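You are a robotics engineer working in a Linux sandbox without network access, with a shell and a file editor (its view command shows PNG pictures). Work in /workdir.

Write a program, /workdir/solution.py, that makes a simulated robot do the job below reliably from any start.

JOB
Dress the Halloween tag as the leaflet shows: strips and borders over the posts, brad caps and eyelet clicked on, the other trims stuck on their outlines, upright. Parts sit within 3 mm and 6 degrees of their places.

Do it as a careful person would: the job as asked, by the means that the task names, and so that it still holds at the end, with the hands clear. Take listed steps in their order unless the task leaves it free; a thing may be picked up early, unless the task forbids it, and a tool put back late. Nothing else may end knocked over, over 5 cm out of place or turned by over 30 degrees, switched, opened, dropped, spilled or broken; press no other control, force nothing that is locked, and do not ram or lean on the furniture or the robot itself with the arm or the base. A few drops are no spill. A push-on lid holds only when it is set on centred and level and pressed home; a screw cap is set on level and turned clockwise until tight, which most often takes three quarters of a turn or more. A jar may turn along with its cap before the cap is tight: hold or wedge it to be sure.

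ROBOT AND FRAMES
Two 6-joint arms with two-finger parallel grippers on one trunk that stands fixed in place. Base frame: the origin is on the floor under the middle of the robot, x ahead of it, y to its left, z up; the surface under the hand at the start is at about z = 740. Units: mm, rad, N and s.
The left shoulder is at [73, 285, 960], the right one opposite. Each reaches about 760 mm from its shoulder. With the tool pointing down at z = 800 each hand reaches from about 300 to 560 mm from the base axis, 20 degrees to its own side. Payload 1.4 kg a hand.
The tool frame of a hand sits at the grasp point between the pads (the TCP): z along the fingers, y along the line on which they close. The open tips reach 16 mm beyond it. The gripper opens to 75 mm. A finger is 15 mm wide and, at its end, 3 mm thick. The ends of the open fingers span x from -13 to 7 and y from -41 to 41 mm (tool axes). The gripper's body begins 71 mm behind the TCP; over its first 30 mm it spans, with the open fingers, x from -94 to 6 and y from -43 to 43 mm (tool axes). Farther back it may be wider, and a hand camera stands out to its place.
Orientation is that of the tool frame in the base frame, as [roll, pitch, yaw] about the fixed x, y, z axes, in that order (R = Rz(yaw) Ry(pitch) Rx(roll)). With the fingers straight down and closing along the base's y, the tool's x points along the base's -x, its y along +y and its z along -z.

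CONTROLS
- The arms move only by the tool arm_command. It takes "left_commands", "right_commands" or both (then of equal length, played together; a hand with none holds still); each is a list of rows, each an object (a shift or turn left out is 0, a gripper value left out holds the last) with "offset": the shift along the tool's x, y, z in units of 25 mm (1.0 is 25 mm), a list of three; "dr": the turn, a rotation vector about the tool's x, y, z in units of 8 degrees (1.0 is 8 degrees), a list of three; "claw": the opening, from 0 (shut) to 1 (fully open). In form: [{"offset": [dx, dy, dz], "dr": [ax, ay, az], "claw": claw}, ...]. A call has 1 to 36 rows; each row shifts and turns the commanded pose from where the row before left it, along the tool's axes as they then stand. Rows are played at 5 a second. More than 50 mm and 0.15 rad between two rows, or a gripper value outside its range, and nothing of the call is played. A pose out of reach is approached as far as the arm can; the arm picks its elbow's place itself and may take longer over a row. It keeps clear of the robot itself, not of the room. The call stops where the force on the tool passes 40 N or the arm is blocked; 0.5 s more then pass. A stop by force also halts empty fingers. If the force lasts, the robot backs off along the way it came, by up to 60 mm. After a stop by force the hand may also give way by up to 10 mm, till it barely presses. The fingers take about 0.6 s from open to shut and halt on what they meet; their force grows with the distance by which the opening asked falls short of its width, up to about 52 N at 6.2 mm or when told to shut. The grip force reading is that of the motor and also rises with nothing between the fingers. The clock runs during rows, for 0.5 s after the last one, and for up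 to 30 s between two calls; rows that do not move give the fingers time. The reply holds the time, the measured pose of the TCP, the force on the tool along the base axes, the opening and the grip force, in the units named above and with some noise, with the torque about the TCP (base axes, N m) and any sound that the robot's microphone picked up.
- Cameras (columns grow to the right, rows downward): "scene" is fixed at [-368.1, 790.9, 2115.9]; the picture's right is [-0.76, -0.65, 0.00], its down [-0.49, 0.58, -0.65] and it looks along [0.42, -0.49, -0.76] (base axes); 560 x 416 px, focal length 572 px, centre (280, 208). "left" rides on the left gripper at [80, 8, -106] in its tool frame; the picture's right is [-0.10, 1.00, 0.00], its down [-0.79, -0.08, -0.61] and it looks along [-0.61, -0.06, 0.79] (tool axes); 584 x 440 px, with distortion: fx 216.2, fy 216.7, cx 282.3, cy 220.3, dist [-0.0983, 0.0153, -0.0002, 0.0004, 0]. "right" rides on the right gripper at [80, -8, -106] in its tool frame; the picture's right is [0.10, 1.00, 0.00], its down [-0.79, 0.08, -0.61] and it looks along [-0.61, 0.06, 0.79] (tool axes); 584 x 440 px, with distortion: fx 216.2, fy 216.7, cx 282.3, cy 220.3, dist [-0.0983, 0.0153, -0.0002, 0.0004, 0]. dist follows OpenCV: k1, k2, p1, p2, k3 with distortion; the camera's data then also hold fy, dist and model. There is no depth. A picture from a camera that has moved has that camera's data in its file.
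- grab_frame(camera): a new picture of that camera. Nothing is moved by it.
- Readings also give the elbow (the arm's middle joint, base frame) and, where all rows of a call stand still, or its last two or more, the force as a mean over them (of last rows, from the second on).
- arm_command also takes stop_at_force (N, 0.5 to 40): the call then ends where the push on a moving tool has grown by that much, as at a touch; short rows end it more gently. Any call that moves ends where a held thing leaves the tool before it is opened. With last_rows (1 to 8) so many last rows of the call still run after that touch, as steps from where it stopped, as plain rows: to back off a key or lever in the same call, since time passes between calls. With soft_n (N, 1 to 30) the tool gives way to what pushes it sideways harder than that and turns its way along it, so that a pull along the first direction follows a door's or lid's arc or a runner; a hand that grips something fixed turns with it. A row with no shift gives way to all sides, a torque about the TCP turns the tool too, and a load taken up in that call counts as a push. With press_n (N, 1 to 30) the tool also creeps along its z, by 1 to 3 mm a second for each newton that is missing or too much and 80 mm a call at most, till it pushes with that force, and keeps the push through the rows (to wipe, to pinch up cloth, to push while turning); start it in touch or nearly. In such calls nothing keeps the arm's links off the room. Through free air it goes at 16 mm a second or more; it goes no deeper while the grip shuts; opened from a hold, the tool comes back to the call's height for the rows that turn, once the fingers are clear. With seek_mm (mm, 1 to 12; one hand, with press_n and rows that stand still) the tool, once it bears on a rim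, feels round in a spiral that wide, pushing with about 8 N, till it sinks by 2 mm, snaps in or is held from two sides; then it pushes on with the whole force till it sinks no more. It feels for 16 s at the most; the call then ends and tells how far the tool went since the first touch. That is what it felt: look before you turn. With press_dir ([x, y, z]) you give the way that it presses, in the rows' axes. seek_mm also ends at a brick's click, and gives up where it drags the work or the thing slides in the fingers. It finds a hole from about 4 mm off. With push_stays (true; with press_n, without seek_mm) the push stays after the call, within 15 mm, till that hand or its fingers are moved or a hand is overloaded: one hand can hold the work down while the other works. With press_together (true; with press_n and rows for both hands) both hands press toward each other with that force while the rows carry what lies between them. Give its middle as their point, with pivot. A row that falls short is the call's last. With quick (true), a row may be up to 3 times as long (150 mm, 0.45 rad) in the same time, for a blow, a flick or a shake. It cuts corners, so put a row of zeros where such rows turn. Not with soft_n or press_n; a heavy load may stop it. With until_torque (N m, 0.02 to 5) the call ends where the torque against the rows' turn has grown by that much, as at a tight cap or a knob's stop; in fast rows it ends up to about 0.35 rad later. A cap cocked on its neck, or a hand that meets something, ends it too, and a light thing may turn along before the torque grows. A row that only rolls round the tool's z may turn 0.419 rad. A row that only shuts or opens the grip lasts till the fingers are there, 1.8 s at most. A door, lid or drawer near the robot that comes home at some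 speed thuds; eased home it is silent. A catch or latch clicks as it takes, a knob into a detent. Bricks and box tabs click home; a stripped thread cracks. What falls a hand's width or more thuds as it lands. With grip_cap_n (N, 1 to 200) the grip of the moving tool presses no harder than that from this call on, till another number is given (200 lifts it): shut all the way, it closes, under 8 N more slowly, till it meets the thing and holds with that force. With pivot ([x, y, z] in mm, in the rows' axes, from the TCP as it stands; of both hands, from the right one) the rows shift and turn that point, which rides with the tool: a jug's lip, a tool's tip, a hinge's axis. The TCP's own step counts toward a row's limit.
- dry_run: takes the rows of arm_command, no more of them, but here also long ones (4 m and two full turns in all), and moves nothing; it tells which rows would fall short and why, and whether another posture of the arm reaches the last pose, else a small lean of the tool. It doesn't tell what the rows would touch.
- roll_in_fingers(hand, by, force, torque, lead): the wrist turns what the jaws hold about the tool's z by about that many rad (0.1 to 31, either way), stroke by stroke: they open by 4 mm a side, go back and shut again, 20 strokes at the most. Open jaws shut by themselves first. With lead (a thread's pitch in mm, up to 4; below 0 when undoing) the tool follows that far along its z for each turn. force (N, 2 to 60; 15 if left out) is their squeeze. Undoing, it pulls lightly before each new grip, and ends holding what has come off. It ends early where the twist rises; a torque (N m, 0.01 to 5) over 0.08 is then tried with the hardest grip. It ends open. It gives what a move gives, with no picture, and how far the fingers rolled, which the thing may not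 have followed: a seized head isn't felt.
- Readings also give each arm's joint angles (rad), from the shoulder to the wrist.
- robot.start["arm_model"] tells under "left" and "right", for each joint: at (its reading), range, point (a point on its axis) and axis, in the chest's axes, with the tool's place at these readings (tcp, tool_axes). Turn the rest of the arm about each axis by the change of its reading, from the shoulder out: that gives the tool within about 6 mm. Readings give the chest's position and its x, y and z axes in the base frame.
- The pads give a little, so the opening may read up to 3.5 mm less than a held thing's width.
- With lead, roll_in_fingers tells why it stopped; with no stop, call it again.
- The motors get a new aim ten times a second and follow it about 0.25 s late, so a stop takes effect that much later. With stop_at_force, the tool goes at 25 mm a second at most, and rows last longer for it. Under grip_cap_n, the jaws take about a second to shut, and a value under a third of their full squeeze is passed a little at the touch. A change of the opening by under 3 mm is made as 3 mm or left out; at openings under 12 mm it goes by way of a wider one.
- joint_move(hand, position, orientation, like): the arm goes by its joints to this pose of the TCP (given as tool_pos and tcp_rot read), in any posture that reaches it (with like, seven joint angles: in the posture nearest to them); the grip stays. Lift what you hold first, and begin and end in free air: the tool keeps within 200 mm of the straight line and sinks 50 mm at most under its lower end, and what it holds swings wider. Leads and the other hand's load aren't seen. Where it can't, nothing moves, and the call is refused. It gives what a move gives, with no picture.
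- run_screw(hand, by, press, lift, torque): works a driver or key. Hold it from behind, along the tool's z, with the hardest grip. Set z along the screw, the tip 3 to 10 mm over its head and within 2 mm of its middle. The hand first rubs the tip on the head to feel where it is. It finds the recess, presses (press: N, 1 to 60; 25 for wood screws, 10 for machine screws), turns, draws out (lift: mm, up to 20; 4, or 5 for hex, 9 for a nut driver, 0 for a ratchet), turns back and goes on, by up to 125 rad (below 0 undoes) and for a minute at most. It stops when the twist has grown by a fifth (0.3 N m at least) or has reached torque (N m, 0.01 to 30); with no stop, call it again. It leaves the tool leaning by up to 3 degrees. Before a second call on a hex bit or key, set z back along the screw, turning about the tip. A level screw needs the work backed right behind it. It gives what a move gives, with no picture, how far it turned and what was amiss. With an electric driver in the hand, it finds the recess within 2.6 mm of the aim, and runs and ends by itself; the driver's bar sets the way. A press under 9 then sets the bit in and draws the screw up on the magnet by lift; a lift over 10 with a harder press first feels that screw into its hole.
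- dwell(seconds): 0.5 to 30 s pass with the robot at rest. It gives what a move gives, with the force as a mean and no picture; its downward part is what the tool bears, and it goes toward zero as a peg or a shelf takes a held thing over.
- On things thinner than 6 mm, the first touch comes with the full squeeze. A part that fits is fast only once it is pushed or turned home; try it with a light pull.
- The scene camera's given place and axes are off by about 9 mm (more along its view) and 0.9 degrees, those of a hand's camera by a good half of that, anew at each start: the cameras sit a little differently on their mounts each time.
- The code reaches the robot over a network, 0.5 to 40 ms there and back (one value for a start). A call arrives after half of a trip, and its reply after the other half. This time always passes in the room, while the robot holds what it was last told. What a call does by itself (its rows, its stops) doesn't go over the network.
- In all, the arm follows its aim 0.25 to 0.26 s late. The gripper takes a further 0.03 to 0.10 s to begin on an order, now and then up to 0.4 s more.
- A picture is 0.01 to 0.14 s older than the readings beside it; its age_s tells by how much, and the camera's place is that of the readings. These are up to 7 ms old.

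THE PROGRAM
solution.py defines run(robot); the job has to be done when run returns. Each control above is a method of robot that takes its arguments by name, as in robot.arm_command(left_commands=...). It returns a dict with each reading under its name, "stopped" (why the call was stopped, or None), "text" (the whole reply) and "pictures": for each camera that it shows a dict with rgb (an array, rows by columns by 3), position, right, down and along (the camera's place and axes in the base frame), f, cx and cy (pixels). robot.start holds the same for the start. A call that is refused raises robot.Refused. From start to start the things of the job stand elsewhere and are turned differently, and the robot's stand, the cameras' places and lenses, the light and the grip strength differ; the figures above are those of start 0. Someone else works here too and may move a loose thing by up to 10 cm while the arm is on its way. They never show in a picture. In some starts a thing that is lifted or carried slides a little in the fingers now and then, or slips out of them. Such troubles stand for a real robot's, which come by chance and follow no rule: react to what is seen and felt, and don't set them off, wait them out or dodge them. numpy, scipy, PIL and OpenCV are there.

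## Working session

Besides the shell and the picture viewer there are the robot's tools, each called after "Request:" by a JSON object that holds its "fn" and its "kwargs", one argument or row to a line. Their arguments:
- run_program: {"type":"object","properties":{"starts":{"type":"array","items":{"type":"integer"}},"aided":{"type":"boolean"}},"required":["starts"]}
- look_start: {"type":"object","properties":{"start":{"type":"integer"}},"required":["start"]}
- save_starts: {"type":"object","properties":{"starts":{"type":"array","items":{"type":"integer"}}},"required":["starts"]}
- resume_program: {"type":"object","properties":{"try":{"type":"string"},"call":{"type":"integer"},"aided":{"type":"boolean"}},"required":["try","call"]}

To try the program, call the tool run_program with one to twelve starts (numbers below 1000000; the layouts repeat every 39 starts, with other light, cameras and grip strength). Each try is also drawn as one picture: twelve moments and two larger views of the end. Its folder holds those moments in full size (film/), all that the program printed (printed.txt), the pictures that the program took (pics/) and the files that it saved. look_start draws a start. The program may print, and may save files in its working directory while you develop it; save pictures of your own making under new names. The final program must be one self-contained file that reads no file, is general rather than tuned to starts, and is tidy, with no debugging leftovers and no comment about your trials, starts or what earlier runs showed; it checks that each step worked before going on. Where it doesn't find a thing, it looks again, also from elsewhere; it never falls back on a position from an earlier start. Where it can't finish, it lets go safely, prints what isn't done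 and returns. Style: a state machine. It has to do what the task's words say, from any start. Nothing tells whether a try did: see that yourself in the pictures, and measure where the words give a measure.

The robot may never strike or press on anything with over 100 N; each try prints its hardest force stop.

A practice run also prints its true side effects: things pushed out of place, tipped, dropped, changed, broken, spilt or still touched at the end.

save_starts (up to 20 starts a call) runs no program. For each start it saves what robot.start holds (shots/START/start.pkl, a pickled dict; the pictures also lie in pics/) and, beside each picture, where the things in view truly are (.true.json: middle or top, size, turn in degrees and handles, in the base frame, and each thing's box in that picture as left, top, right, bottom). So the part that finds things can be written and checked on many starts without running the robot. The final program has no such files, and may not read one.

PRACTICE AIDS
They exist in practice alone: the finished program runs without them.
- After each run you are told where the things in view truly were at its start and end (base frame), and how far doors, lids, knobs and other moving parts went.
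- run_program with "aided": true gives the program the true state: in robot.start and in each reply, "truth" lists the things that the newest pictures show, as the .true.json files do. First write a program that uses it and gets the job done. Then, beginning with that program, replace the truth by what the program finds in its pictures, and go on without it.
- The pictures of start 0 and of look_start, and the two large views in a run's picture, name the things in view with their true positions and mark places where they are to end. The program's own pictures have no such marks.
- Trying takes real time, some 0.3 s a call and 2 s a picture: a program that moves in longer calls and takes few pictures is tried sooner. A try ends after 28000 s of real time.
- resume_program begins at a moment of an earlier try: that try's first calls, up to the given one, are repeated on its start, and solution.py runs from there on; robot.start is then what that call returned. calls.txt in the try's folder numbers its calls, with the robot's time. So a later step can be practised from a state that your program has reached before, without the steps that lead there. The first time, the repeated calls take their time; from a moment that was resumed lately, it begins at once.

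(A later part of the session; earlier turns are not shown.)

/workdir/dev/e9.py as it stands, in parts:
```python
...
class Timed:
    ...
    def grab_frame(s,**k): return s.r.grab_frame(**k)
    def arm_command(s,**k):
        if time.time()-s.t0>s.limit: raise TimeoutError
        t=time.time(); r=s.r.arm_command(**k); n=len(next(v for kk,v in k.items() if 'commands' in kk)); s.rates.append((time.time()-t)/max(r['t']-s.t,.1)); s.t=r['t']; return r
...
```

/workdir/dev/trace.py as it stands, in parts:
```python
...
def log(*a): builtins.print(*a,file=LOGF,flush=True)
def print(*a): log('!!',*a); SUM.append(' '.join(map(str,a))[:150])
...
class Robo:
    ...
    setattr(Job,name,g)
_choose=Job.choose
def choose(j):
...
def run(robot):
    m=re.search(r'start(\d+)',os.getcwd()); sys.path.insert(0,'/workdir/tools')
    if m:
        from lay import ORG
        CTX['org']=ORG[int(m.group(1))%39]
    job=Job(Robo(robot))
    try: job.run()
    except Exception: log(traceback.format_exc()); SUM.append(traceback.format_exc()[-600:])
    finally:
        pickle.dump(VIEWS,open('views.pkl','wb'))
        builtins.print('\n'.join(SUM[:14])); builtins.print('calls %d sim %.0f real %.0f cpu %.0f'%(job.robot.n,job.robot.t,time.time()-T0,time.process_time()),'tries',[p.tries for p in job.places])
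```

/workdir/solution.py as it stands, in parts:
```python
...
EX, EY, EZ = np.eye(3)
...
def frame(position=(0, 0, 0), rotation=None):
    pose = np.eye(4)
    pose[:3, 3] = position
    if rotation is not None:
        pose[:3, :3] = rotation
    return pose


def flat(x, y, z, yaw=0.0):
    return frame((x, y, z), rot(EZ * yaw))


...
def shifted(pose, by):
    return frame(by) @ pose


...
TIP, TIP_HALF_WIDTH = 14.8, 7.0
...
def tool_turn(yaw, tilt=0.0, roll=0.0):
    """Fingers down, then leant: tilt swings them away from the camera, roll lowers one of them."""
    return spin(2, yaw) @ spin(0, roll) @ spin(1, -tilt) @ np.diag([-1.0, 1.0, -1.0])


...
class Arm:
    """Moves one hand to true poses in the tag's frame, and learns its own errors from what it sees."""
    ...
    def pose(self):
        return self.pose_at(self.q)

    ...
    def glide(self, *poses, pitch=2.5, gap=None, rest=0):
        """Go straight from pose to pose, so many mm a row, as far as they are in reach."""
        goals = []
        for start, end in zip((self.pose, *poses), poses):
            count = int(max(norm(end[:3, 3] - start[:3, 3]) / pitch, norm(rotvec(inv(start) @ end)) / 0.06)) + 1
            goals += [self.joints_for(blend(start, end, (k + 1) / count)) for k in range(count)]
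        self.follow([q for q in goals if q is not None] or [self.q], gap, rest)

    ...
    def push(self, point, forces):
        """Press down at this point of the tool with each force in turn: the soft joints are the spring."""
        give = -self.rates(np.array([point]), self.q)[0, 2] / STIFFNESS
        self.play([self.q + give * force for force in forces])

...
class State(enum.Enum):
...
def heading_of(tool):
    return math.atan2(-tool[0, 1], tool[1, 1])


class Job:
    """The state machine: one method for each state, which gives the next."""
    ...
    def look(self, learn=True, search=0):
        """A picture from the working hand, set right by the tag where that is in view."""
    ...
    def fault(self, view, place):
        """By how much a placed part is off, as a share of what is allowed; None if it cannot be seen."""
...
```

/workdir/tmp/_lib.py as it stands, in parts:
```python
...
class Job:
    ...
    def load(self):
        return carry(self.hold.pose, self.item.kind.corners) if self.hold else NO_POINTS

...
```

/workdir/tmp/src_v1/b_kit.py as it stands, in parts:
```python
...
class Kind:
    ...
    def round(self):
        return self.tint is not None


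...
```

```bash
cd /workdir; python - <<'EOF'
p='dev/trace.py'; s=open(p).read()
s=s.replace("_choose=Job.choose","""MOVES=[]
_play=Arm.play
def play(s,aims,gap=None,**k):
    d=dict(n=s.robot.n,side=s.side,q0=s.q.copy(),aim0=s.aim.copy(),aims=np.array(aims),state=CTX.get('state'),gap=s.gap,t0=s.robot.t); MOVES.append(d); t=time.time()
    try: _play(s,aims,gap,**k)
    finally: d.update(q1=s.q.copy(),real=time.time()-t,t1=s.robot.t,force=s.reply[s.side+'_force'],stopped=s.reply.get('stopped'))
Arm.play=play
_choose=Job.choose""")
s=s.replace("    except Exception: log(","    except TimeoutError: SUM.insert(0,'TIMEOUT')\n    except Exception: log(")
s=s.replace("pickle.dump(VIEWS,open('views.pkl','wb'))","pickle.dump(VIEWS,open('views.pkl','wb')); pickle.dump(MOVES,open('moves.pkl','wb'))")
s=s.replace("SUM[:14]","[k+(' x%d'%SUM.count(k))*(SUM.count(k)>1) for k in dict.fromkeys(SUM)][:10]")
s=s.replace("    job=Job(Robo(robot))\n","    job=Job(Robo(robot)); CTX['start']=int(m.group(1)) if m else 0\n    if 'setup' in globals(): setup(job,CTX['start'])\n")
open(p,'w').write(s)
EOF
cat > dev/x1.py <<'EOF'
LIMIT=700
def speed(j,tag):
    t=time.time(); j.robot.dwell(seconds=0.6); print('%s %.0f'%(tag,(time.time()-t)/0.6))
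def touch(j,force):
    arm=j.arm; p=j.place; top=p.pose[2,3]+p.kind.height
    T=frame((*p.pose[:2,3],top+TIP+2),tool_turn(heading_of(arm.pose)))
    arm.glide(shifted(T,EZ*8),pitch=8,gap=6); arm.glide(shifted(T,-EZ*3.5),pitch=2); speed(j,'touching')
    if force: arm.push(np.array([0,0,TIP]),np.array([.5,1,1,.3])*force)
    arm.glide(shifted(T,EZ*20),pitch=8); speed(j,'after touch')
    j.fault(j.look(),p)
def setup(job,start):
    k=start//39
    name=['cat','cat','cat','poison','orange','venom','bat','poison'][k]
    job.places=[p for p in job.places if p.kind.name.startswith(name)]
    if name=='bat': job.places[0].pose=flat(30,0,0)
    _push=Arm.push
    if k==1: Arm.push=lambda s,p,f: None
    if k in(2,7): Arm.push=lambda s,p,f: _push(s,p,np.array(f)*3)
    def check(j):
        j.fault(j.look(),j.place); speed(j,name+' laid'); speed(j,'again'); touch(j,0); touch(j,10); return State.DONE
    Job.check=check
EOF
cat src/*.py dev/trace.py dev/x1.py > solution.py; python -c "import solution" ; rm -f trace.txt
```

```text
(no output)
```

Request:
{"fn": "run_program", "kwargs": {
  "starts": [0,39,78,117,156,273],
  "aided": true
}}

```text
start 0: the program ran to its end; ended at 102 s after 77 calls; force stops 0; side effects: none; picture: runs/032_start0/film.png
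truly, at the start (base frame, mm): glitter strip middle [390.0, 90.0, 757.0], turned -90.0 degrees; glitter strip middle [390.0, -120.0, 757.0], turned -90.0 degrees; pumpkin border middle [490.0, 215.0, 757.0], turned -90.0 degrees; bone border middle [425.0, 215.0, 757.0], turned -90.0 degrees; cat picture middle [350.0, 215.0, 759.0], turned -90.0 degrees; poison label middle [485.0, -205.0, 760.0], turned -90.0 degrees; venom label middle [485.0, -285.0, 760.0], turned -90.0 degrees; paper rosette middle [383.0, -196.0, 755.0], turned -39.0 degrees; paper rosette middle [352.0, -312.0, 755.0], turned -60.0 degrees; paper rosette middle [395.0, -284.0, 755.0], turned -72.0 degrees; chipboard bat middle [266.0, 215.0, 760.0], turned -90.0 degrees; brad cap middle [284.0, -222.0, 754.0], turned 178.0 degrees; brad cap middle [287.0, -164.0, 754.0], turned 36.0 degrees; brad cap middle [333.0, -174.0, 754.0], turned 35.0 degrees; brad cap middle [313.0, -414.0, 746.0], turned 134.0 degrees; tufted eyelet middle [256.0, -314.0, 757.0], turned -168.0 degrees
truly, at the end (base frame, mm): glitter strip middle [390.0, 90.0, 757.0], turned -90.0 degrees; glitter strip middle [390.0, -120.0, 757.0], turned -90.0 degrees; pumpkin border middle [490.0, 215.0, 757.0], turned -90.0 degrees; bone border middle [425.0, 215.0, 757.0], turned -90.0 degrees; cat picture middle [423.0, -14.0, 756.0], turned -90.0 degrees; poison label middle [485.0, -205.0, 760.0], turned -90.0 degrees; venom label middle [485.0, -285.0, 760.0], turned -90.0 degrees; paper rosette middle [383.0, -196.0, 755.0], turned -39.0 degrees; paper rosette middle [352.0, -312.0, 755.0], turned -60.0 degrees; paper rosette middle [395.0, -284.0, 755.0], turned -72.0 degrees; chipboard bat middle [266.0, 215.0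, 760.0], turned -90.0 degrees; brad cap middle [284.0, -222.0, 754.0], turned 178.0 degrees; brad cap middle [287.0, -164.0, 754.0], turned 36.0 degrees; brad cap middle [333.0, -174.0, 754.0], turned 35.0 degrees; brad cap middle [313.0, -414.0, 746.0], turned 134.0 degrees; tufted eyelet middle [257.0, -316.0, 757.0], turned -85.0 degrees
cat laid 2
again 1
touching 4 x2
after touch 2
after touch 1
calls 77 sim 101 real 139 cpu 6 tries [1]

start 39: the program ran to its end; ended at 99 s after 75 calls; force stops 0; side effects: none; picture: runs/032_start39/film.png
truly, at the start (base frame, mm): glitter strip middle [390.0, 90.0, 757.0], turned -90.0 degrees; glitter strip middle [390.0, -120.0, 757.0], turned -90.0 degrees; pumpkin border middle [490.0, 215.0, 757.0], turned -90.0 degrees; bone border middle [425.0, 215.0, 757.0], turned -90.0 degrees; cat picture middle [350.0, 215.0, 759.0], turned -90.0 degrees; poison label middle [485.0, -205.0, 760.0], turned -90.0 degrees; venom label middle [485.0, -285.0, 760.0], turned -90.0 degrees; paper rosette middle [383.0, -196.0, 755.0], turned -39.0 degrees; paper rosette middle [352.0, -312.0, 755.0], turned -60.0 degrees; paper rosette middle [395.0, -284.0, 755.0], turned -73.0 degrees; chipboard bat middle [266.0, 215.0, 760.0], turned -90.0 degrees; brad cap middle [284.0, -222.0, 754.0], turned 178.0 degrees; brad cap middle [287.0, -164.0, 754.0], turned 36.0 degrees; brad cap middle [333.0, -174.0, 754.0], turned 35.0 degrees; brad cap middle [313.0, -414.0, 746.0], turned 134.0 degrees; tufted eyelet middle [256.0, -314.0, 757.0], turned -168.0 degrees
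truly, at the end (base frame, mm): glitter strip middle [390.0, 90.0, 757.0], turned -90.0 degrees; glitter strip middle [390.0, -120.0, 757.0], turned -90.0 degrees; pumpkin border middle [490.0, 215.0, 757.0], turned -90.0 degrees; bone border middle [425.0, 215.0, 757.0], turned -90.0 degrees; cat picture middle [425.0, -17.0, 755.0], turned -90.0 degrees; poison label middle [485.0, -205.0, 760.0], turned -90.0 degrees; venom label middle [485.0, -285.0, 760.0], turned -90.0 degrees; paper rosette middle [383.0, -196.0, 755.0], turned -39.0 degrees; paper rosette middle [352.0, -312.0, 755.0], turned -60.0 degrees; paper rosette middle [395.0, -284.0, 755.0], turned -72.0 degrees; chipboard bat middle [266.0, 215.0, 760.0], turned -90.0 degrees; brad cap middle [284.0, -222.0, 754.0], turned 178.0 degrees; brad cap middle [287.0, -164.0, 754.0], turned 36.0 degrees; brad cap middle [333.0, -174.0, 754.0], turned 35.0 degrees; brad cap middle [313.0, -414.0, 746.0], turned 134.0 degrees; tufted eyelet middle [256.0, -312.0, 757.0], turned 110.0 degrees
cat laid 2
again 2
touching 4 x2
after touch 1 x2
calls 75 sim 98 real 122 cpu 6 tries [1]

start 78: the program ran to its end; ended at 106 s after 82 calls; force stops 0; side effects: none; picture: runs/032_start78/film.png
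truly, at the start (base frame, mm): glitter strip middle [390.0, 90.0, 757.0], turned -90.0 degrees; glitter strip middle [390.0, -120.0, 757.0], turned -90.0 degrees; pumpkin border middle [490.0, 215.0, 757.0], turned -90.0 degrees; bone border middle [425.0, 215.0, 757.0], turned -90.0 degrees; cat picture middle [350.0, 215.0, 759.0], turned -90.0 degrees; poison label middle [485.0, -205.0, 760.0], turned -90.0 degrees; venom label middle [485.0, -285.0, 760.0], turned -90.0 degrees; paper rosette middle [383.0, -196.0, 755.0], turned -39.0 degrees; paper rosette middle [352.0, -312.0, 755.0], turned -60.0 degrees; paper rosette middle [395.0, -284.0, 755.0], turned -73.0 degrees; chipboard bat middle [266.0, 215.0, 760.0], turned -90.0 degrees; brad cap middle [284.0, -222.0, 754.0], turned 178.0 degrees; brad cap middle [287.0, -164.0, 754.0], turned 36.0 degrees; brad cap middle [333.0, -174.0, 754.0], turned 35.0 degrees; brad cap middle [313.0, -414.0, 746.0], turned 134.0 degrees; tufted eyelet middle [256.0, -314.0, 757.0], turned -168.0 degrees
truly, at the end (base frame, mm): glitter strip middle [390.0, 90.0, 757.0], turned -90.0 degrees; glitter strip middle [390.0, -120.0, 757.0], turned -90.0 degrees; pumpkin border middle [490.0, 215.0, 757.0], turned -90.0 degrees; bone border middle [425.0, 215.0, 757.0], turned -90.0 degrees; cat picture middle [421.0, -14.0, 756.0], turned -90.0 degrees; poison label middle [485.0, -205.0, 760.0], turned -90.0 degrees; venom label middle [485.0, -285.0, 760.0], turned -90.0 degrees; paper rosette middle [383.0, -196.0, 755.0], turned -39.0 degrees; paper rosette middle [352.0, -312.0, 755.0], turned -60.0 degrees; paper rosette middle [395.0, -284.0, 755.0], turned -72.0 degrees; chipboard bat middle [266.0, 215.0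, 760.0], turned -90.0 degrees; brad cap middle [284.0, -222.0, 754.0], turned 178.0 degrees; brad cap middle [287.0, -164.0, 754.0], turned 36.0 degrees; brad cap middle [333.0, -174.0, 754.0], turned 35.0 degrees; brad cap middle [313.0, -414.0, 746.0], turned 134.0 degrees; tufted eyelet middle [256.0, -314.0, 757.0], turned -169.0 degrees
cat laid 2
again 2
touching 2
after touch 2 x2
touching 4
calls 82 sim 105 real 145 cpu 5 tries [1]

start 117: the program ran to its end; ended at 125 s after 107 calls; force stops 0; side effects: none; picture: runs/032_start117/film.png
truly, at the start (base frame, mm): glitter strip middle [390.0, 90.0, 757.0], turned -90.0 degrees; glitter strip middle [390.0, -120.0, 757.0], turned -90.0 degrees; pumpkin border middle [490.0, 215.0, 757.0], turned -90.0 degrees; bone border middle [425.0, 215.0, 757.0], turned -90.0 degrees; cat picture middle [350.0, 215.0, 759.0], turned -90.0 degrees; poison label middle [485.0, -205.0, 760.0], turned -90.0 degrees; venom label middle [485.0, -285.0, 760.0], turned -90.0 degrees; paper rosette middle [383.0, -196.0, 755.0], turned -39.0 degrees; paper rosette middle [352.0, -312.0, 755.0], turned -60.0 degrees; paper rosette middle [395.0, -284.0, 755.0], turned -73.0 degrees; chipboard bat middle [266.0, 215.0, 760.0], turned -90.0 degrees; brad cap middle [284.0, -222.0, 754.0], turned 178.0 degrees; brad cap middle [287.0, -164.0, 754.0], turned 36.0 degrees; brad cap middle [333.0, -174.0, 754.0], turned 35.0 degrees; brad cap middle [313.0, -414.0, 746.0], turned 134.0 degrees; tufted eyelet middle [256.0, -314.0, 757.0], turned -168.0 degrees
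truly, at the end (base frame, mm): glitter strip middle [390.0, 90.0, 757.0], turned -90.0 degrees; glitter strip middle [390.0, -120.0, 757.0], turned -90.0 degrees; pumpkin border middle [490.0, 215.0, 757.0], turned -90.0 degrees; bone border middle [425.0, 215.0, 757.0], turned -90.0 degrees; cat picture middle [350.0, 215.0, 759.0], turned -90.0 degrees; poison label middle [368.0, 2.0, 756.0], turned -90.0 degrees; venom label middle [485.0, -285.0, 760.0], turned -90.0 degrees; paper rosette middle [383.0, -196.0, 755.0], turned -39.0 degrees; paper rosette middle [352.0, -312.0, 755.0], turned -60.0 degrees; paper rosette middle [395.0, -284.0, 755.0], turned -72.0 degrees; chipboard bat middle [266.0, 215.0, 760.0], turned -90.0 degrees; brad cap middle [284.0, -222.0, 754.0], turned 178.0 degrees; brad cap middle [287.0, -164.0, 754.0], turned 36.0 degrees; brad cap middle [333.0, -174.0, 754.0], turned 35.0 degrees; brad cap middle [313.0, -414.0, 746.0], turned 134.0 degrees; tufted eyelet middle [257.0, -316.0, 757.0], turned -85.0 degrees
Setback in grip: the fingers have not closed on the poison label
poison laid 2
again 1
touching 5
after touch 2
touching 4
after touch 1
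calls 107 sim 124 real 173 cpu 7 tries [2]

start 156: the program ran to its end; ended at 102 s after 85 calls; force stops 0; side effects: none; picture: runs/032_start156/film.png
truly, at the start (base frame, mm): glitter strip middle [390.0, 90.0, 757.0], turned -90.0 degrees; glitter strip middle [390.0, -120.0, 757.0], turned -90.0 degrees; pumpkin border middle [490.0, 215.0, 757.0], turned -90.0 degrees; bone border middle [425.0, 215.0, 757.0], turned -90.0 degrees; cat picture middle [350.0, 215.0, 759.0], turned -90.0 degrees; poison label middle [485.0, -205.0, 760.0], turned -90.0 degrees; venom label middle [485.0, -285.0, 760.0], turned -90.0 degrees; paper rosette middle [383.0, -196.0, 755.0], turned -39.0 degrees; paper rosette middle [352.0, -312.0, 755.0], turned -60.0 degrees; paper rosette middle [395.0, -284.0, 755.0], turned -73.0 degrees; chipboard bat middle [266.0, 215.0, 760.0], turned -90.0 degrees; brad cap middle [284.0, -222.0, 754.0], turned 178.0 degrees; brad cap middle [287.0, -164.0, 754.0], turned 36.0 degrees; brad cap middle [333.0, -174.0, 754.0], turned 35.0 degrees; brad cap middle [313.0, -414.0, 746.0], turned 134.0 degrees; tufted eyelet middle [256.0, -314.0, 757.0], turned -168.0 degrees
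truly, at the end (base frame, mm): glitter strip middle [390.0, 90.0, 757.0], turned -90.0 degrees; glitter strip middle [390.0, -120.0, 757.0], turned -90.0 degrees; pumpkin border middle [490.0, 215.0, 757.0], turned -90.0 degrees; bone border middle [425.0, 215.0, 757.0], turned -90.0 degrees; cat picture middle [350.0, 215.0, 759.0], turned -90.0 degrees; poison label middle [485.0, -205.0, 760.0], turned -90.0 degrees; venom label middle [485.0, -285.0, 760.0], turned -90.0 degrees; paper rosette middle [330.0, 13.0, 760.0], turned -9.0 degrees; paper rosette middle [352.0, -312.0, 755.0], turned -60.0 degrees; paper rosette middle [395.0, -284.0, 755.0], turned -73.0 degrees; chipboard bat middle [266.0, 215.0, 760.0], turned -90.0 degrees; brad cap middle [284.0, -222.0, 754.0], turned 178.0 degrees; brad cap middle [287.0, -164.0, 754.0], turned 36.0 degrees; brad cap middle [333.0, -174.0, 754.0], turned 35.0 degrees; brad cap middle [313.0, -414.0, 746.0], turned 134.0 degrees; tufted eyelet middle [257.0, -316.0, 757.0], turned -85.0 degrees
orange laid 1
again 2
touching 4
after touch 2
touching 1
after touch 1
calls 85 sim 101 real 139 cpu 6 tries [1]

start 273: the program ran to its end; ended at 138 s after 119 calls; force stops 0; side effects: none; picture: runs/032_start273/film.png
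truly, at the start (base frame, mm): glitter strip middle [390.0, 90.0, 757.0], turned -90.0 degrees; glitter strip middle [390.0, -120.0, 757.0], turned -90.0 degrees; pumpkin border middle [490.0, 215.0, 757.0], turned -90.0 degrees; bone border middle [425.0, 215.0, 757.0], turned -90.0 degrees; cat picture middle [350.0, 215.0, 759.0], turned -90.0 degrees; poison label middle [485.0, -205.0, 760.0], turned -90.0 degrees; venom label middle [485.0, -285.0, 760.0], turned -90.0 degrees; paper rosette middle [383.0, -196.0, 755.0], turned -39.0 degrees; paper rosette middle [352.0, -312.0, 755.0], turned -60.0 degrees; paper rosette middle [395.0, -284.0, 755.0], turned -73.0 degrees; chipboard bat middle [266.0, 215.0, 760.0], turned -90.0 degrees; brad cap middle [284.0, -222.0, 754.0], turned 178.0 degrees; brad cap middle [287.0, -164.0, 754.0], turned 36.0 degrees; brad cap middle [333.0, -174.0, 754.0], turned 35.0 degrees; brad cap middle [313.0, -414.0, 746.0], turned 134.0 degrees; tufted eyelet middle [256.0, -314.0, 757.0], turned -168.0 degrees
truly, at the end (base frame, mm): glitter strip middle [390.0, 90.0, 757.0], turned -90.0 degrees; glitter strip middle [390.0, -120.0, 757.0], turned -90.0 degrees; pumpkin border middle [490.0, 215.0, 757.0], turned -90.0 degrees; bone border middle [425.0, 215.0, 757.0], turned -90.0 degrees; cat picture middle [350.0, 215.0, 759.0], turned -90.0 degrees; poison label middle [373.0, 7.0, 756.0], turned -90.0 degrees; venom label middle [485.0, -285.0, 760.0], turned -90.0 degrees; paper rosette middle [383.0, -196.0, 755.0], turned -39.0 degrees; paper rosette middle [352.0, -312.0, 755.0], turned -60.0 degrees; paper rosette middle [395.0, -284.0, 755.0], turned -73.0 degrees; brad cap middle [284.0, -222.0, 754.0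], turned 178.0 degrees; brad cap middle [287.0, -164.0, 754.0], turned 36.0 degrees; brad cap middle [333.0, -174.0, 754.0], turned 35.0 degrees; brad cap middle [313.0, -414.0, 746.0], turned 134.0 degrees; tufted eyelet middle [257.0, -316.0, 757.0], turned -85.0 degrees; jumbo tag middle [390.0, -15.0, 756.0], turned -90.0 degrees
Setback in grip: the fingers have not closed on the poison label
poison laid 1
again 2
touching 1
after touch 2
touching 3
after touch 1
calls 119 sim 137 real 172 cpu 6 tries [2]
```

```bash
cd /workdir/tools; cat > m1.py <<'EOF'
from lib import *
np.set_printoptions(precision=1,suppress=True,linewidth=200)
M=pickle.load(open(sorted(glob.glob('/workdir/runs/'+sys.argv[1]+'*/moves.pkl'))[0],'rb'))
for d in M:
    if int(sys.argv[2])<=d['n']<=int(sys.argv[3]):
        print('%3d %s %-7s rows %2d'%(d['n'],d['side'][0],d['state'][:7],len(d['aims'])),'moved',np.clip((d['q1']-d['q0'])*1e3,-99,99),'aim-q',(d['aims'][-1]-d['q1'])*1e3, 'q',(d['q1']*57.3).round() if d['state'] in('approach','carry') else '')
EOF
python m1.py 032_start273 36 100
```

```text
 37 r grip    rows  2 moved [-2.4  4.  -1.6  0.7  5.5 -0.5] aim-q [ -3.1   5.3   8.7 -13.    1.2  -7.2] q 
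 38 r grip    rows  9 moved [  0.4  29.1  21.5 -53.5  -3.4  -1.6] aim-q [-0.2  7.6  9.2 -8.7 -0.7 -2.5] q 
 40 r grip    rows  3 moved [ 0.8  3.9  4.3 -3.5  2.1 -2. ] aim-q [-0.6  2.4  5.6 -5.3 -1.6 -0.8] q 
 41 r recover rows  3 moved [ 1.2  1.   1.5 -5.2  1.6  1.2] aim-q [-1.8  1.4  4.1 -0.  -3.2 -2. ] q 
 42 r recover rows  6 moved [ -0.  -19.4 -19.8  46.5   0.3  -0.1] aim-q [ -0.4 -19.7  -3.7   4.   -0.3  -0.4] q 
 44 r approac rows 28 moved [ 99.  -99.   99.  -99.   -4.4 -99. ] aim-q [  0.1 -18.    9.3  -6.6  -0.1  -8.8] q [ 17.  50.  76.  56.  89. -70.]
 46 r grip    rows  2 moved [  2.7  -3.9   9.2 -10.3   5.3  -0.9] aim-q [  3.1 -10.6  10.2  -8.7   8.4  -6.9] q 
 47 r grip    rows  9 moved [ -0.3  36.1  24.  -50.5  -0.1  -4.3] aim-q [ 1.3  8.1  4.7 -8.2  5.2  0.8] q 
 48 r grip    rows  2 moved [ 0.2 -1.5 -8.4  0.1 -0.8  2.2] aim-q [ 0.1 -1.9  0.9  1.1  3.7 -0.9] q 
 49 r grip    rows  2 moved [-0.6 -0.2  2.8  4.7 -0.5 -0.6] aim-q [-1.1  3.1  5.1 -3.5 -0.   0.3] q 
 50 r grip    rows  2 moved [ 0.8  0.1 -1.1  1.  -0.   0.8] aim-q [-1.7  2.8  4.8 -7.3 -1.3 -7.5] q 
 51 r grip    rows  2 moved [ 0.1 -0.2  0.8 -0.6 -0.   0.1] aim-q [-2.2  3.8  4.5 -6.2 -0.9 -7.5] q 
 53 r grip    rows  2 moved [-0.  -4.7  7.8 -1.3  0.9 -1.9] aim-q [-3.5  6.6 -1.2  2.6  1.   0.6] q 
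 54 r grip    rows  2 moved [-1.6  0.8 -0.2 -4.  -0.7 -5.6] aim-q [-1.6  3.4  6.4 -3.5 -0.2 -2. ] q 
 55 r grip    rows  2 moved [ 0.7  0.5 -0.5  1.  -0.3 -0.3] aim-q [-1.4  1.5  6.4 -1.4 -0.7  3.5] q 
 56 r grip    rows  3 moved [-0.6 -1.5  4.2 -2.8 -0.1  3.4] aim-q [-0.7  3.   2.1  1.4 -0.6  0.1] q 
 57 r grip    rows  5 moved [  0.7  -8.2 -11.8  25.4   0.2  -0.3] aim-q [ -0.9 -17.8   0.8  -0.5  -0.2   0.1] q 
 58 r grip    rows  5 moved [  0.3 -21.6 -14.2  36.5   1.9   0.4] aim-q [ -0.3 -21.6   4.6  -2.7   4.4   3.1] q 
 61 r carry   rows 15 moved [ 99.   41.2 -95.3  27.  -23.9  99. ] aim-q [ 2.  13.  -1.1  0.4 -2.9  4.4] q [ 47.  53.  70.  58.  88. -41.]
 63 r lay     rows 10 moved [  1.8  32.1  14.2 -44.9  -4.9   0.5] aim-q [ -1.1  13.7   8.   -7.8 -10.6  -2.9] q 
 64 r lay     rows  2 moved [-0.8 -1.2  2.  -1.  -2.8 -0.9] aim-q [ 2.2  7.9  7.4 -7.3 -2.5 -3.2] q 
 65 r lay     rows  2 moved [ 0.5  1.7 -2.8  2.7  1.3  0.5] aim-q [  0.7   5.1  12.1 -11.4  -6.   -5.2] q 
 66 r lay     rows  2 moved [-0.1 -0.1  0.7 -0.5  0.  -0.1] aim-q [ 1.4  6.8  8.5 -8.  -4.9 -4.3] q 
 67 r lay     rows  2 moved [ 1.2 -2.2  3.  -2.4 -1.3  1.2] aim-q [ 0.3  8.5  5.8 -5.8 -3.6 -5.1] q 
 69 r lay     rows  2 moved [ 0.9 -3.3  5.1  0.1  0.1  0.5] aim-q [ 1.2  9.1  4.3 -6.1 -4.9 -4.9] q 
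 70 r lay     rows  2 moved [-1.5  1.4 -1.   1.7 -2.2 -5.6] aim-q [  2.2   6.2  10.4 -12.   -2.5  -2.6] q 
 71 r lay     rows  2 moved [ 0.2 -1.1  1.6 -0.6 -0.   0.2] aim-q [ 1.8  7.4  6.6 -8.8 -5.  -4.2] q 
 72 r lay     rows  2 moved [ 0.1  0.6 -0.4 -0.3 -0.   0.1] aim-q [ 1.4  6.1  8.7 -9.8 -5.  -5.3] q 
 73 r lay     rows  2 moved [-0.1 -0.3  0.6 -0.3  0.  -0.1] aim-q [ 1.4  6.3  7.4 -8.7 -4.3 -4.2] q 
 74 r lay     rows  2 moved [-0.2  0.3 -0.6  0.3  0.  -0.2] aim-q [ 1.6  5.8  8.5 -9.3 -4.5 -4. ] q 
 75 r lay     rows  8 moved [ 1.4 10.2 -4.6 -5.6 -0.   1.4] aim-q [-0.7 13.9  1.  -1.7 -3.3 -0.6] q 
 77 r lay     rows  3 moved [ -3.4  -0.8 -15.3  23.   -5.5  -0.8] aim-q [ 3.3  2.1  4.5 -0.6 -1.1 -3. ] q 
 78 r lay     rows  2 moved [ 0.7 -0.5  5.4 -2.2 -3.  -1.5] aim-q [ 1.9  6.5  5.1 -2.  -1.2 -0.6] q 
 80 r lay     rows  2 moved [-2.  -4.6  7.6  3.5 -0.8 -1.5] aim-q [-0.1  6.5 -0.8 -1.1  2.4 -1.7] q 
 81 r lay     rows  2 moved [ 1.5  0.4 -0.1 -1.5  1.6 -3.4] aim-q [-0.7  4.6  5.2 -8.8 -3.9 -4.7] q 
 82 r lay     rows  2 moved [ 1.1 -0.2  0.5 -0.3 -0.   1.1] aim-q [-1.3  4.5  4.6 -8.3 -1.5 -5.6] q 
 83 r lay     rows  2 moved [-0.8  0.4 -0.4  0.   0.  -0.8] aim-q [-1.   3.8  5.6 -8.6 -0.3 -5.6] q 
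 84 r lay     rows  2 moved [ 0.7  0.5 -0.6  0.  -0.   0.7] aim-q [-1.1  3.4  5.4 -8.  -1.2 -5.1] q 
 85 r lay     rows  2 moved [-0.4 -0.5  0.5 -0.   0.  -0.4] aim-q [-1.   4.   4.1 -7.3 -0.1 -4.4] q 
 86 r lay     rows  7 moved [ 1.  13.3 -9.6 -1.3  3.3  1.1] aim-q [ 0.5 10.   3.9 -6.6  2.1  2.1] q 
 88 r lay     rows  3 moved [ 0.8 -3.6 -6.9 17.8 -0.3  0.6] aim-q [  1.1 -14.2   8.1  -3.8  -2.1   2.5] q 
 90 r lay     rows  2 moved [ 0.6 -2.2 -4.2 14.7 -0.3  0.3] aim-q [ 0.1  2.1  7.7 -8.8 -0.1  3.3] q 
 91 r lay     rows  2 moved [-0.1  0.1  2.3 -4.5 -4.5 -7.3] aim-q [-0.5  8.5  7.  -8.7  0.7 -1.2] q 
 92 r lay     rows  2 moved [-0.8 -0.4  0.1 -6.   1.1  0.2] aim-q [-1.5  6.2  7.8 -3.2 -1.7 -2.3] q 
 93 r lay     rows  2 moved [ 0.   1.2  1.3 -1.  -1.5 -1. ] aim-q [-0.3  3.8  7.9 -2.6 -0.4  4.8] q 
 94 r lay     rows  2 moved [-0.1 -0.3  0.7  3.7  0.9  5. ] aim-q [-0.7  2.8  6.2 -3.6 -1.   0.9] q 
 95 r lay     rows  2 moved [ 0.5  0.1  0.1 -5.9  0.4  0.5] aim-q [-0.6  3.5  5.9 -0.8 -1.5 -2.6] q 
 96 r lay     rows  7 moved [ 2.1  1.6  0.8 -4.2  5.1  0.3] aim-q [ -0.4   4.2  16.1 -13.    0.7   3.8] q 
 98 r lay     rows  6 moved [-0.1  4.1  5.3 -8.3 -2.9  0.1] aim-q [ 0.1 11.5  1.9 -4.7 -3.5 -0.9] q 
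 99 r release rows  1 moved [ 0.5  0.2 -1.3  3.3  0.6 -1.4] aim-q [-0.5 -0.2  1.3 -3.3 -0.6  1.4] q 
100 r release rows  3 moved [-0.3  0.4 -1.3  0.8  0.  -0.3] aim-q [-0.2 -0.7  2.6 -4.1 -0.6  1.7] q 
```

```bash
cd /workdir/tools; cat > m2.py <<'EOF'
from lib import *
np.set_printoptions(precision=1,suppress=True,linewidth=200)
for f in sorted(glob.glob('/workdir/runs/'+sys.argv[1]+'*/moves.pkl')):
    M=pickle.load(open(f,'rb'))
    for side in('left','right'):
        R=[[[],[]] for _ in range(6)]
        for d in M:
            if d['side']!=side or d['state'] in('lay','check','seat','click') or len(d['aims'])<4: continue
            A=d['aims']; A=A[:-1] if abs(A[-1]-A[-2]).max()<1e-9 else A
            if len(A)<4: continue
            for j in range(6):
                a,b=A[-1,j]-A[-2,j],A[-2,j]-A[-3,j]
                if a*b>0 and abs(a)>1e-3 and abs(a+b)>4e-3: R[j][int(a>0)].append((A[-1,j]-d['q1'][j])*1e3)
        print(f[14:26],side[0],' | '.join(' '.join('%5.1f±%3.1f(%d)'%(np.mean(r),np.std(r),len(r)) if r else '     -      ' for r in Rj) for Rj in R))
EOF
python m2.py 032; grep -rn "TRAIL\|trail" /workdir/tools/*.py /workdir/dev/*.py -l
```

```text
032_start0/m l  -3.6±2.9(2)   2.9±1.3(5) | -20.9±7.2(8)   7.8±3.6(7) |   0.9±7.3(8)   6.7±6.9(7) |  -7.2±5.6(8)  -3.0±7.4(9) |  -6.2±0.4(3)   5.2±0.0(1) |  -5.0±3.2(5)   6.3±0.1(2)
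032_start0/m r  -6.1±0.6(2)   3.4±1.0(5) |  -8.1±2.9(4)   9.5±1.7(3) |  -4.9±3.2(4)   1.1±2.0(3) |  -2.4±2.4(3)   3.2±2.3(4) |  -4.3±1.2(3)   4.7±0.8(2) |  -6.6±3.9(5)   4.6±3.9(2)
032_start117 l  -4.1±0.3(2)   2.5±0.9(4) | -11.7±3.3(2)  11.2±2.1(4) |  -7.5±1.5(3)   4.9±0.3(3) |  -4.3±1.3(3)   1.5±3.4(3) |  -5.7±0.5(3)   6.6±0.0(1) |  -5.2±1.3(4)   5.4±2.5(2)
032_start117 r  -5.1±2.0(2)   3.3±1.0(5) | -14.9±4.3(11)  12.7±4.6(8) |  -6.9±5.4(10)   6.0±4.7(6) |  -4.3±4.8(10)   4.3±4.0(10) |  -5.1±1.8(4)   4.7±1.1(2) |  -4.4±2.8(5)   4.6±3.4(3)
032_start156 l  -3.0±2.2(2)   3.6±1.5(4) | -12.7±0.6(2)   9.6±7.3(4) |  -5.9±10.4(3)   6.0±3.1(3) |  -7.6±1.5(3)   5.3±7.9(3) |  -6.4±1.5(3)   6.3±0.0(1) |  -5.1±2.2(4)   5.2±0.1(2)
032_start156 r  -2.9±0.0(1)   2.9±0.8(5) | -15.9±4.4(9)  10.7±2.9(7) |  -2.1±5.8(8)   9.5±3.9(5) | -11.9±4.1(8)  -0.7±5.2(9) |  -6.1±2.2(3)   5.5±0.9(2) |  -5.8±1.8(4)   7.6±0.7(2)
032_start273 l  -3.8±0.9(2)   3.3±1.0(4) |  -9.9±0.0(1)   9.8±5.3(4) |  -8.9±2.1(3)   5.9±4.4(3) |  -5.0±1.3(3)   3.1±1.1(3) |  -6.7±0.9(3)   8.5±0.0(1) |  -6.2±2.0(4)   8.9±3.8(2)
032_start273 r  -2.5±1.2(2)   2.6±0.5(5) | -17.4±4.6(11)   7.9±1.7(8) |  -1.1±4.2(9)   9.3±5.7(8) |  -7.9±4.4(10)   1.4±3.3(10) |  -3.6±2.3(3)   4.0±0.6(2) |  -3.5±3.1(5)   2.5±1.8(3)
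032_start39/ l  -5.4±0.7(2)   2.2±2.1(5) | -14.9±7.8(9)   9.9±4.9(8) |  -4.0±10.1(9)   4.8±5.6(7) |  -8.0±6.4(9)   1.1±6.6(9) |  -7.9±0.2(3)   3.8±0.0(1) |  -6.0±1.8(5)   4.6±2.2(2)
032_start39/ r  -6.5±5.5(2)   2.1±1.3(5) |  -7.2±4.8(4)  11.8±2.7(3) |  -9.9±5.8(4)   6.3±2.4(3) |  -6.7±0.5(3)   6.9±3.4(4) |  -6.2±4.5(3)   5.1±1.1(2) |  -7.4±4.4(5)   5.1±0.5(2)
032_start78/ l  -6.0±2.4(2)   4.6±2.5(5) | -17.3±7.9(7)  10.2±2.1(7) |  -2.8±12.7(10)   5.5±3.3(7) |  -4.9±3.9(8)   0.3±8.4(9) |  -5.6±2.5(3)   7.4±0.0(1) |  -5.8±2.5(6)   5.2±1.1(2)
032_start78/ r  -4.0±2.9(2)   1.8±1.6(5) | -10.4±6.8(4)   7.2±0.1(3) |  -4.3±4.3(4)   9.6±3.1(3) |  -6.2±1.5(3)   4.8±1.6(4) |  -4.0±1.5(4)   5.8±0.3(2) |  -4.4±2.5(5)   3.6±0.7(2)
```

```bash
cd /workdir; sed -n 328,338p runs/031_start0/calls.txt; cat > solution.py <<'EOF'
import time
def run(robot):
    def go(rows,tag):
        t=time.time(); r=robot.arm_command(left_commands=rows); print(tag,'%.1f real s per s'%((time.time()-t)/(0.2*len(rows)+.5)),r['left_tool_pos'],r['left_finger_gap'],r['left_force'],r['stopped'],[l for l in r['text'].splitlines() if 'heard' in l])
    def cat():
        r=robot.grab_frame(camera='scene'); r2=robot.grab_frame(camera='left'); print([(t['centre'],t['yaw']) for t in r2['truth'] if 'cat' in t['name']])
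    def z(mm,n,**k): return [dict(offset=[0,0,mm/n/25],**k)]*n
    go([{}],'held'); go([dict(claw=58/75)],'open'); go([{}],'open still')
    go(z(-30,2),'up'); cat(); go([dict(claw=.1)],'shut')
    go(z(27,3),'touch'); go([{}],'touching'); go(z(-20,2),'up'); go([{}],'after touch')
    go(z(28,3),'press'); go([{}],'pressing'); go(z(-25,2),'up'); go([{}],'after press'); cat()
    go([dict(claw=.8)],'open'); go(z(22,3),'down'); go([dict(claw=0)]*2,'grip'); go(z(-20,4),'lift'); cat()
EOF
```

```text
328 407.9 s arm_command
329 408.9 s arm_command
330 409.8 s arm_command
331 411.2 s arm_command
332 411.2 s grab_frame
333 413.0 s arm_command
334 413.8 s arm_command
335 415.0 s arm_command
336 416.7 s arm_command
337 418.4 s arm_command
338 418.5 s grab_frame
```

Request:
{"fn": "resume_program", "kwargs": {
  "try": "031_start0",
  "call": 333,
  "aided": true
}}

```text
start 0: the program ran to its end; ended at 436 s after 23 calls; force stops 0; side effects: none; picture: runs/033_start0/film.png
truly, at the start (base frame, mm): glitter strip middle [390.0, 90.0, 757.0], turned -90.0 degrees; glitter strip middle [390.0, -120.0, 757.0], turned -90.0 degrees; pumpkin border middle [490.0, 215.0, 757.0], turned -90.0 degrees; bone border middle [425.0, 215.0, 757.0], turned -90.0 degrees; cat picture middle [350.0, 215.0, 759.0], turned -90.0 degrees; poison label middle [485.0, -205.0, 760.0], turned -90.0 degrees; venom label middle [485.0, -285.0, 760.0], turned -90.0 degrees; paper rosette middle [383.0, -196.0, 755.0], turned -39.0 degrees; paper rosette middle [352.0, -312.0, 755.0], turned -60.0 degrees; paper rosette middle [395.0, -284.0, 755.0], turned -72.0 degrees; chipboard bat middle [266.0, 215.0, 760.0], turned -90.0 degrees; brad cap middle [284.0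, -222.0, 754.0], turned 178.0 degrees; brad cap middle [287.0, -164.0, 754.0], turned 36.0 degrees; brad cap middle [333.0, -174.0, 754.0], turned 35.0 degrees; brad cap middle [313.0, -414.0, 746.0], turned 134.0 degrees; tufted eyelet middle [256.0, -314.0, 757.0], turned -168.0 degrees
truly, at the end (base frame, mm): glitter strip middle [378.0, 34.0, 754.0], turned -90.0 degrees; glitter strip middle [378.0, -65.0, 754.0], turned -90.0 degrees; pumpkin border middle [291.0, -15.0, 757.0], turned -90.0 degrees; bone border middle [466.0, -16.0, 757.0], turned -90.0 degrees; cat picture middle [423.0, -14.0, 756.0], turned -89.0 degrees; poison label middle [485.0, -205.0, 760.0], turned -90.0 degrees; venom label middle [485.0, -285.0, 760.0], turned -90.0 degrees; paper rosette middle [383.0, -196.0, 755.0], turned -39.0 degrees; paper rosette middle [352.0, -312.0, 755.0], turned -60.0 degrees; paper rosette middle [395.0, -284.0, 755.0], turned -72.0 degrees; chipboard bat middle [266.0, 215.0, 760.0], turned -90.0 degrees; brad cap middle [290.0, 35.0, 765.0], turned -137.0 degrees; brad cap middle [467.0, -65.0, 765.0], turned 97.0 degrees; brad cap middle [466.0, 35.0, 765.0], turned 65.0 degrees; brad cap middle [291.0, -65.0, 765.0], turned -166.0 degrees; tufted eyelet middle [257.0, -316.0, 757.0], turned -85.0 degrees
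held 2.4 real s per s [420.6, -14.0, 771.3] 53.5 [-0.9, 0.9, 1.4] None []
open 3.2 real s per s [420.4, -14.1, 771.2] 57.5 [-0.7, -0.7, 1.0] None []
open still 1.3 real s per s [420.4, -14.1, 771.2] 57.5 [-0.1, 1.1, -0.4] None []
up 8.8 real s per s [417.4, -9.9, 787.1] 57.5 [0.5, -0.5, -0.5] None []
[([422.0, -14.0, 755.0], -89.0)]
shut 86.1 real s per s [419.8, -12.2, 793.2] 9.0 [1.9, -1.6, -0.2] None []
touch 19.5 real s per s [422.5, -15.5, 777.9] 9.0 [0.0, -1.0, -0.1] None []
touching 15.7 real s per s [422.4, -15.4, 777.8] 9.0 [-0.7, 0.1, 0.5] None []
up 14.9 real s per s [417.6, -9.9, 784.0] 9.0 [-1.5, 0.9, -0.1] None []
after touch 14.0 real s per s [418.5, -11.3, 787.9] 9.0 [-1.5, 0.9, -1.2] None []
press 9.9 real s per s [422.6, -16.4, 774.8] 9.0 [-0.2, -0.3, 7.3] None []
pressing 2.2 real s per s [422.6, -16.4, 775.0] 9.0 [1.1, -0.2, 5.9] None []
up 1.6 real s per s [418.0, -10.9, 780.9] 9.0 [-2.4, 0.8, -0.3] None []
after press 0.7 real s per s [418.0, -11.0, 780.9] 9.0 [-0.4, 1.0, -0.5] None []
[([422.0, -14.0, 756.0], -89.0)]
open 1.3 real s per s [418.9, -12.2, 782.5] 59.8 [0.4, 0.9, 0.4] None []
down 1.2 real s per s [421.5, -15.0, 775.8] 59.6 [0.4, -0.8, 4.3] None []
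grip 11.7 real s per s [420.6, -14.8, 775.1] 0.0 [-0.4, -0.8, 3.7] None []
lift 2.3 real s per s [418.7, -12.3, 783.4] 0.0 [-0.8, 1.0, -0.6] None []
[([423.0, -14.0, 756.0], -89.0)]
```

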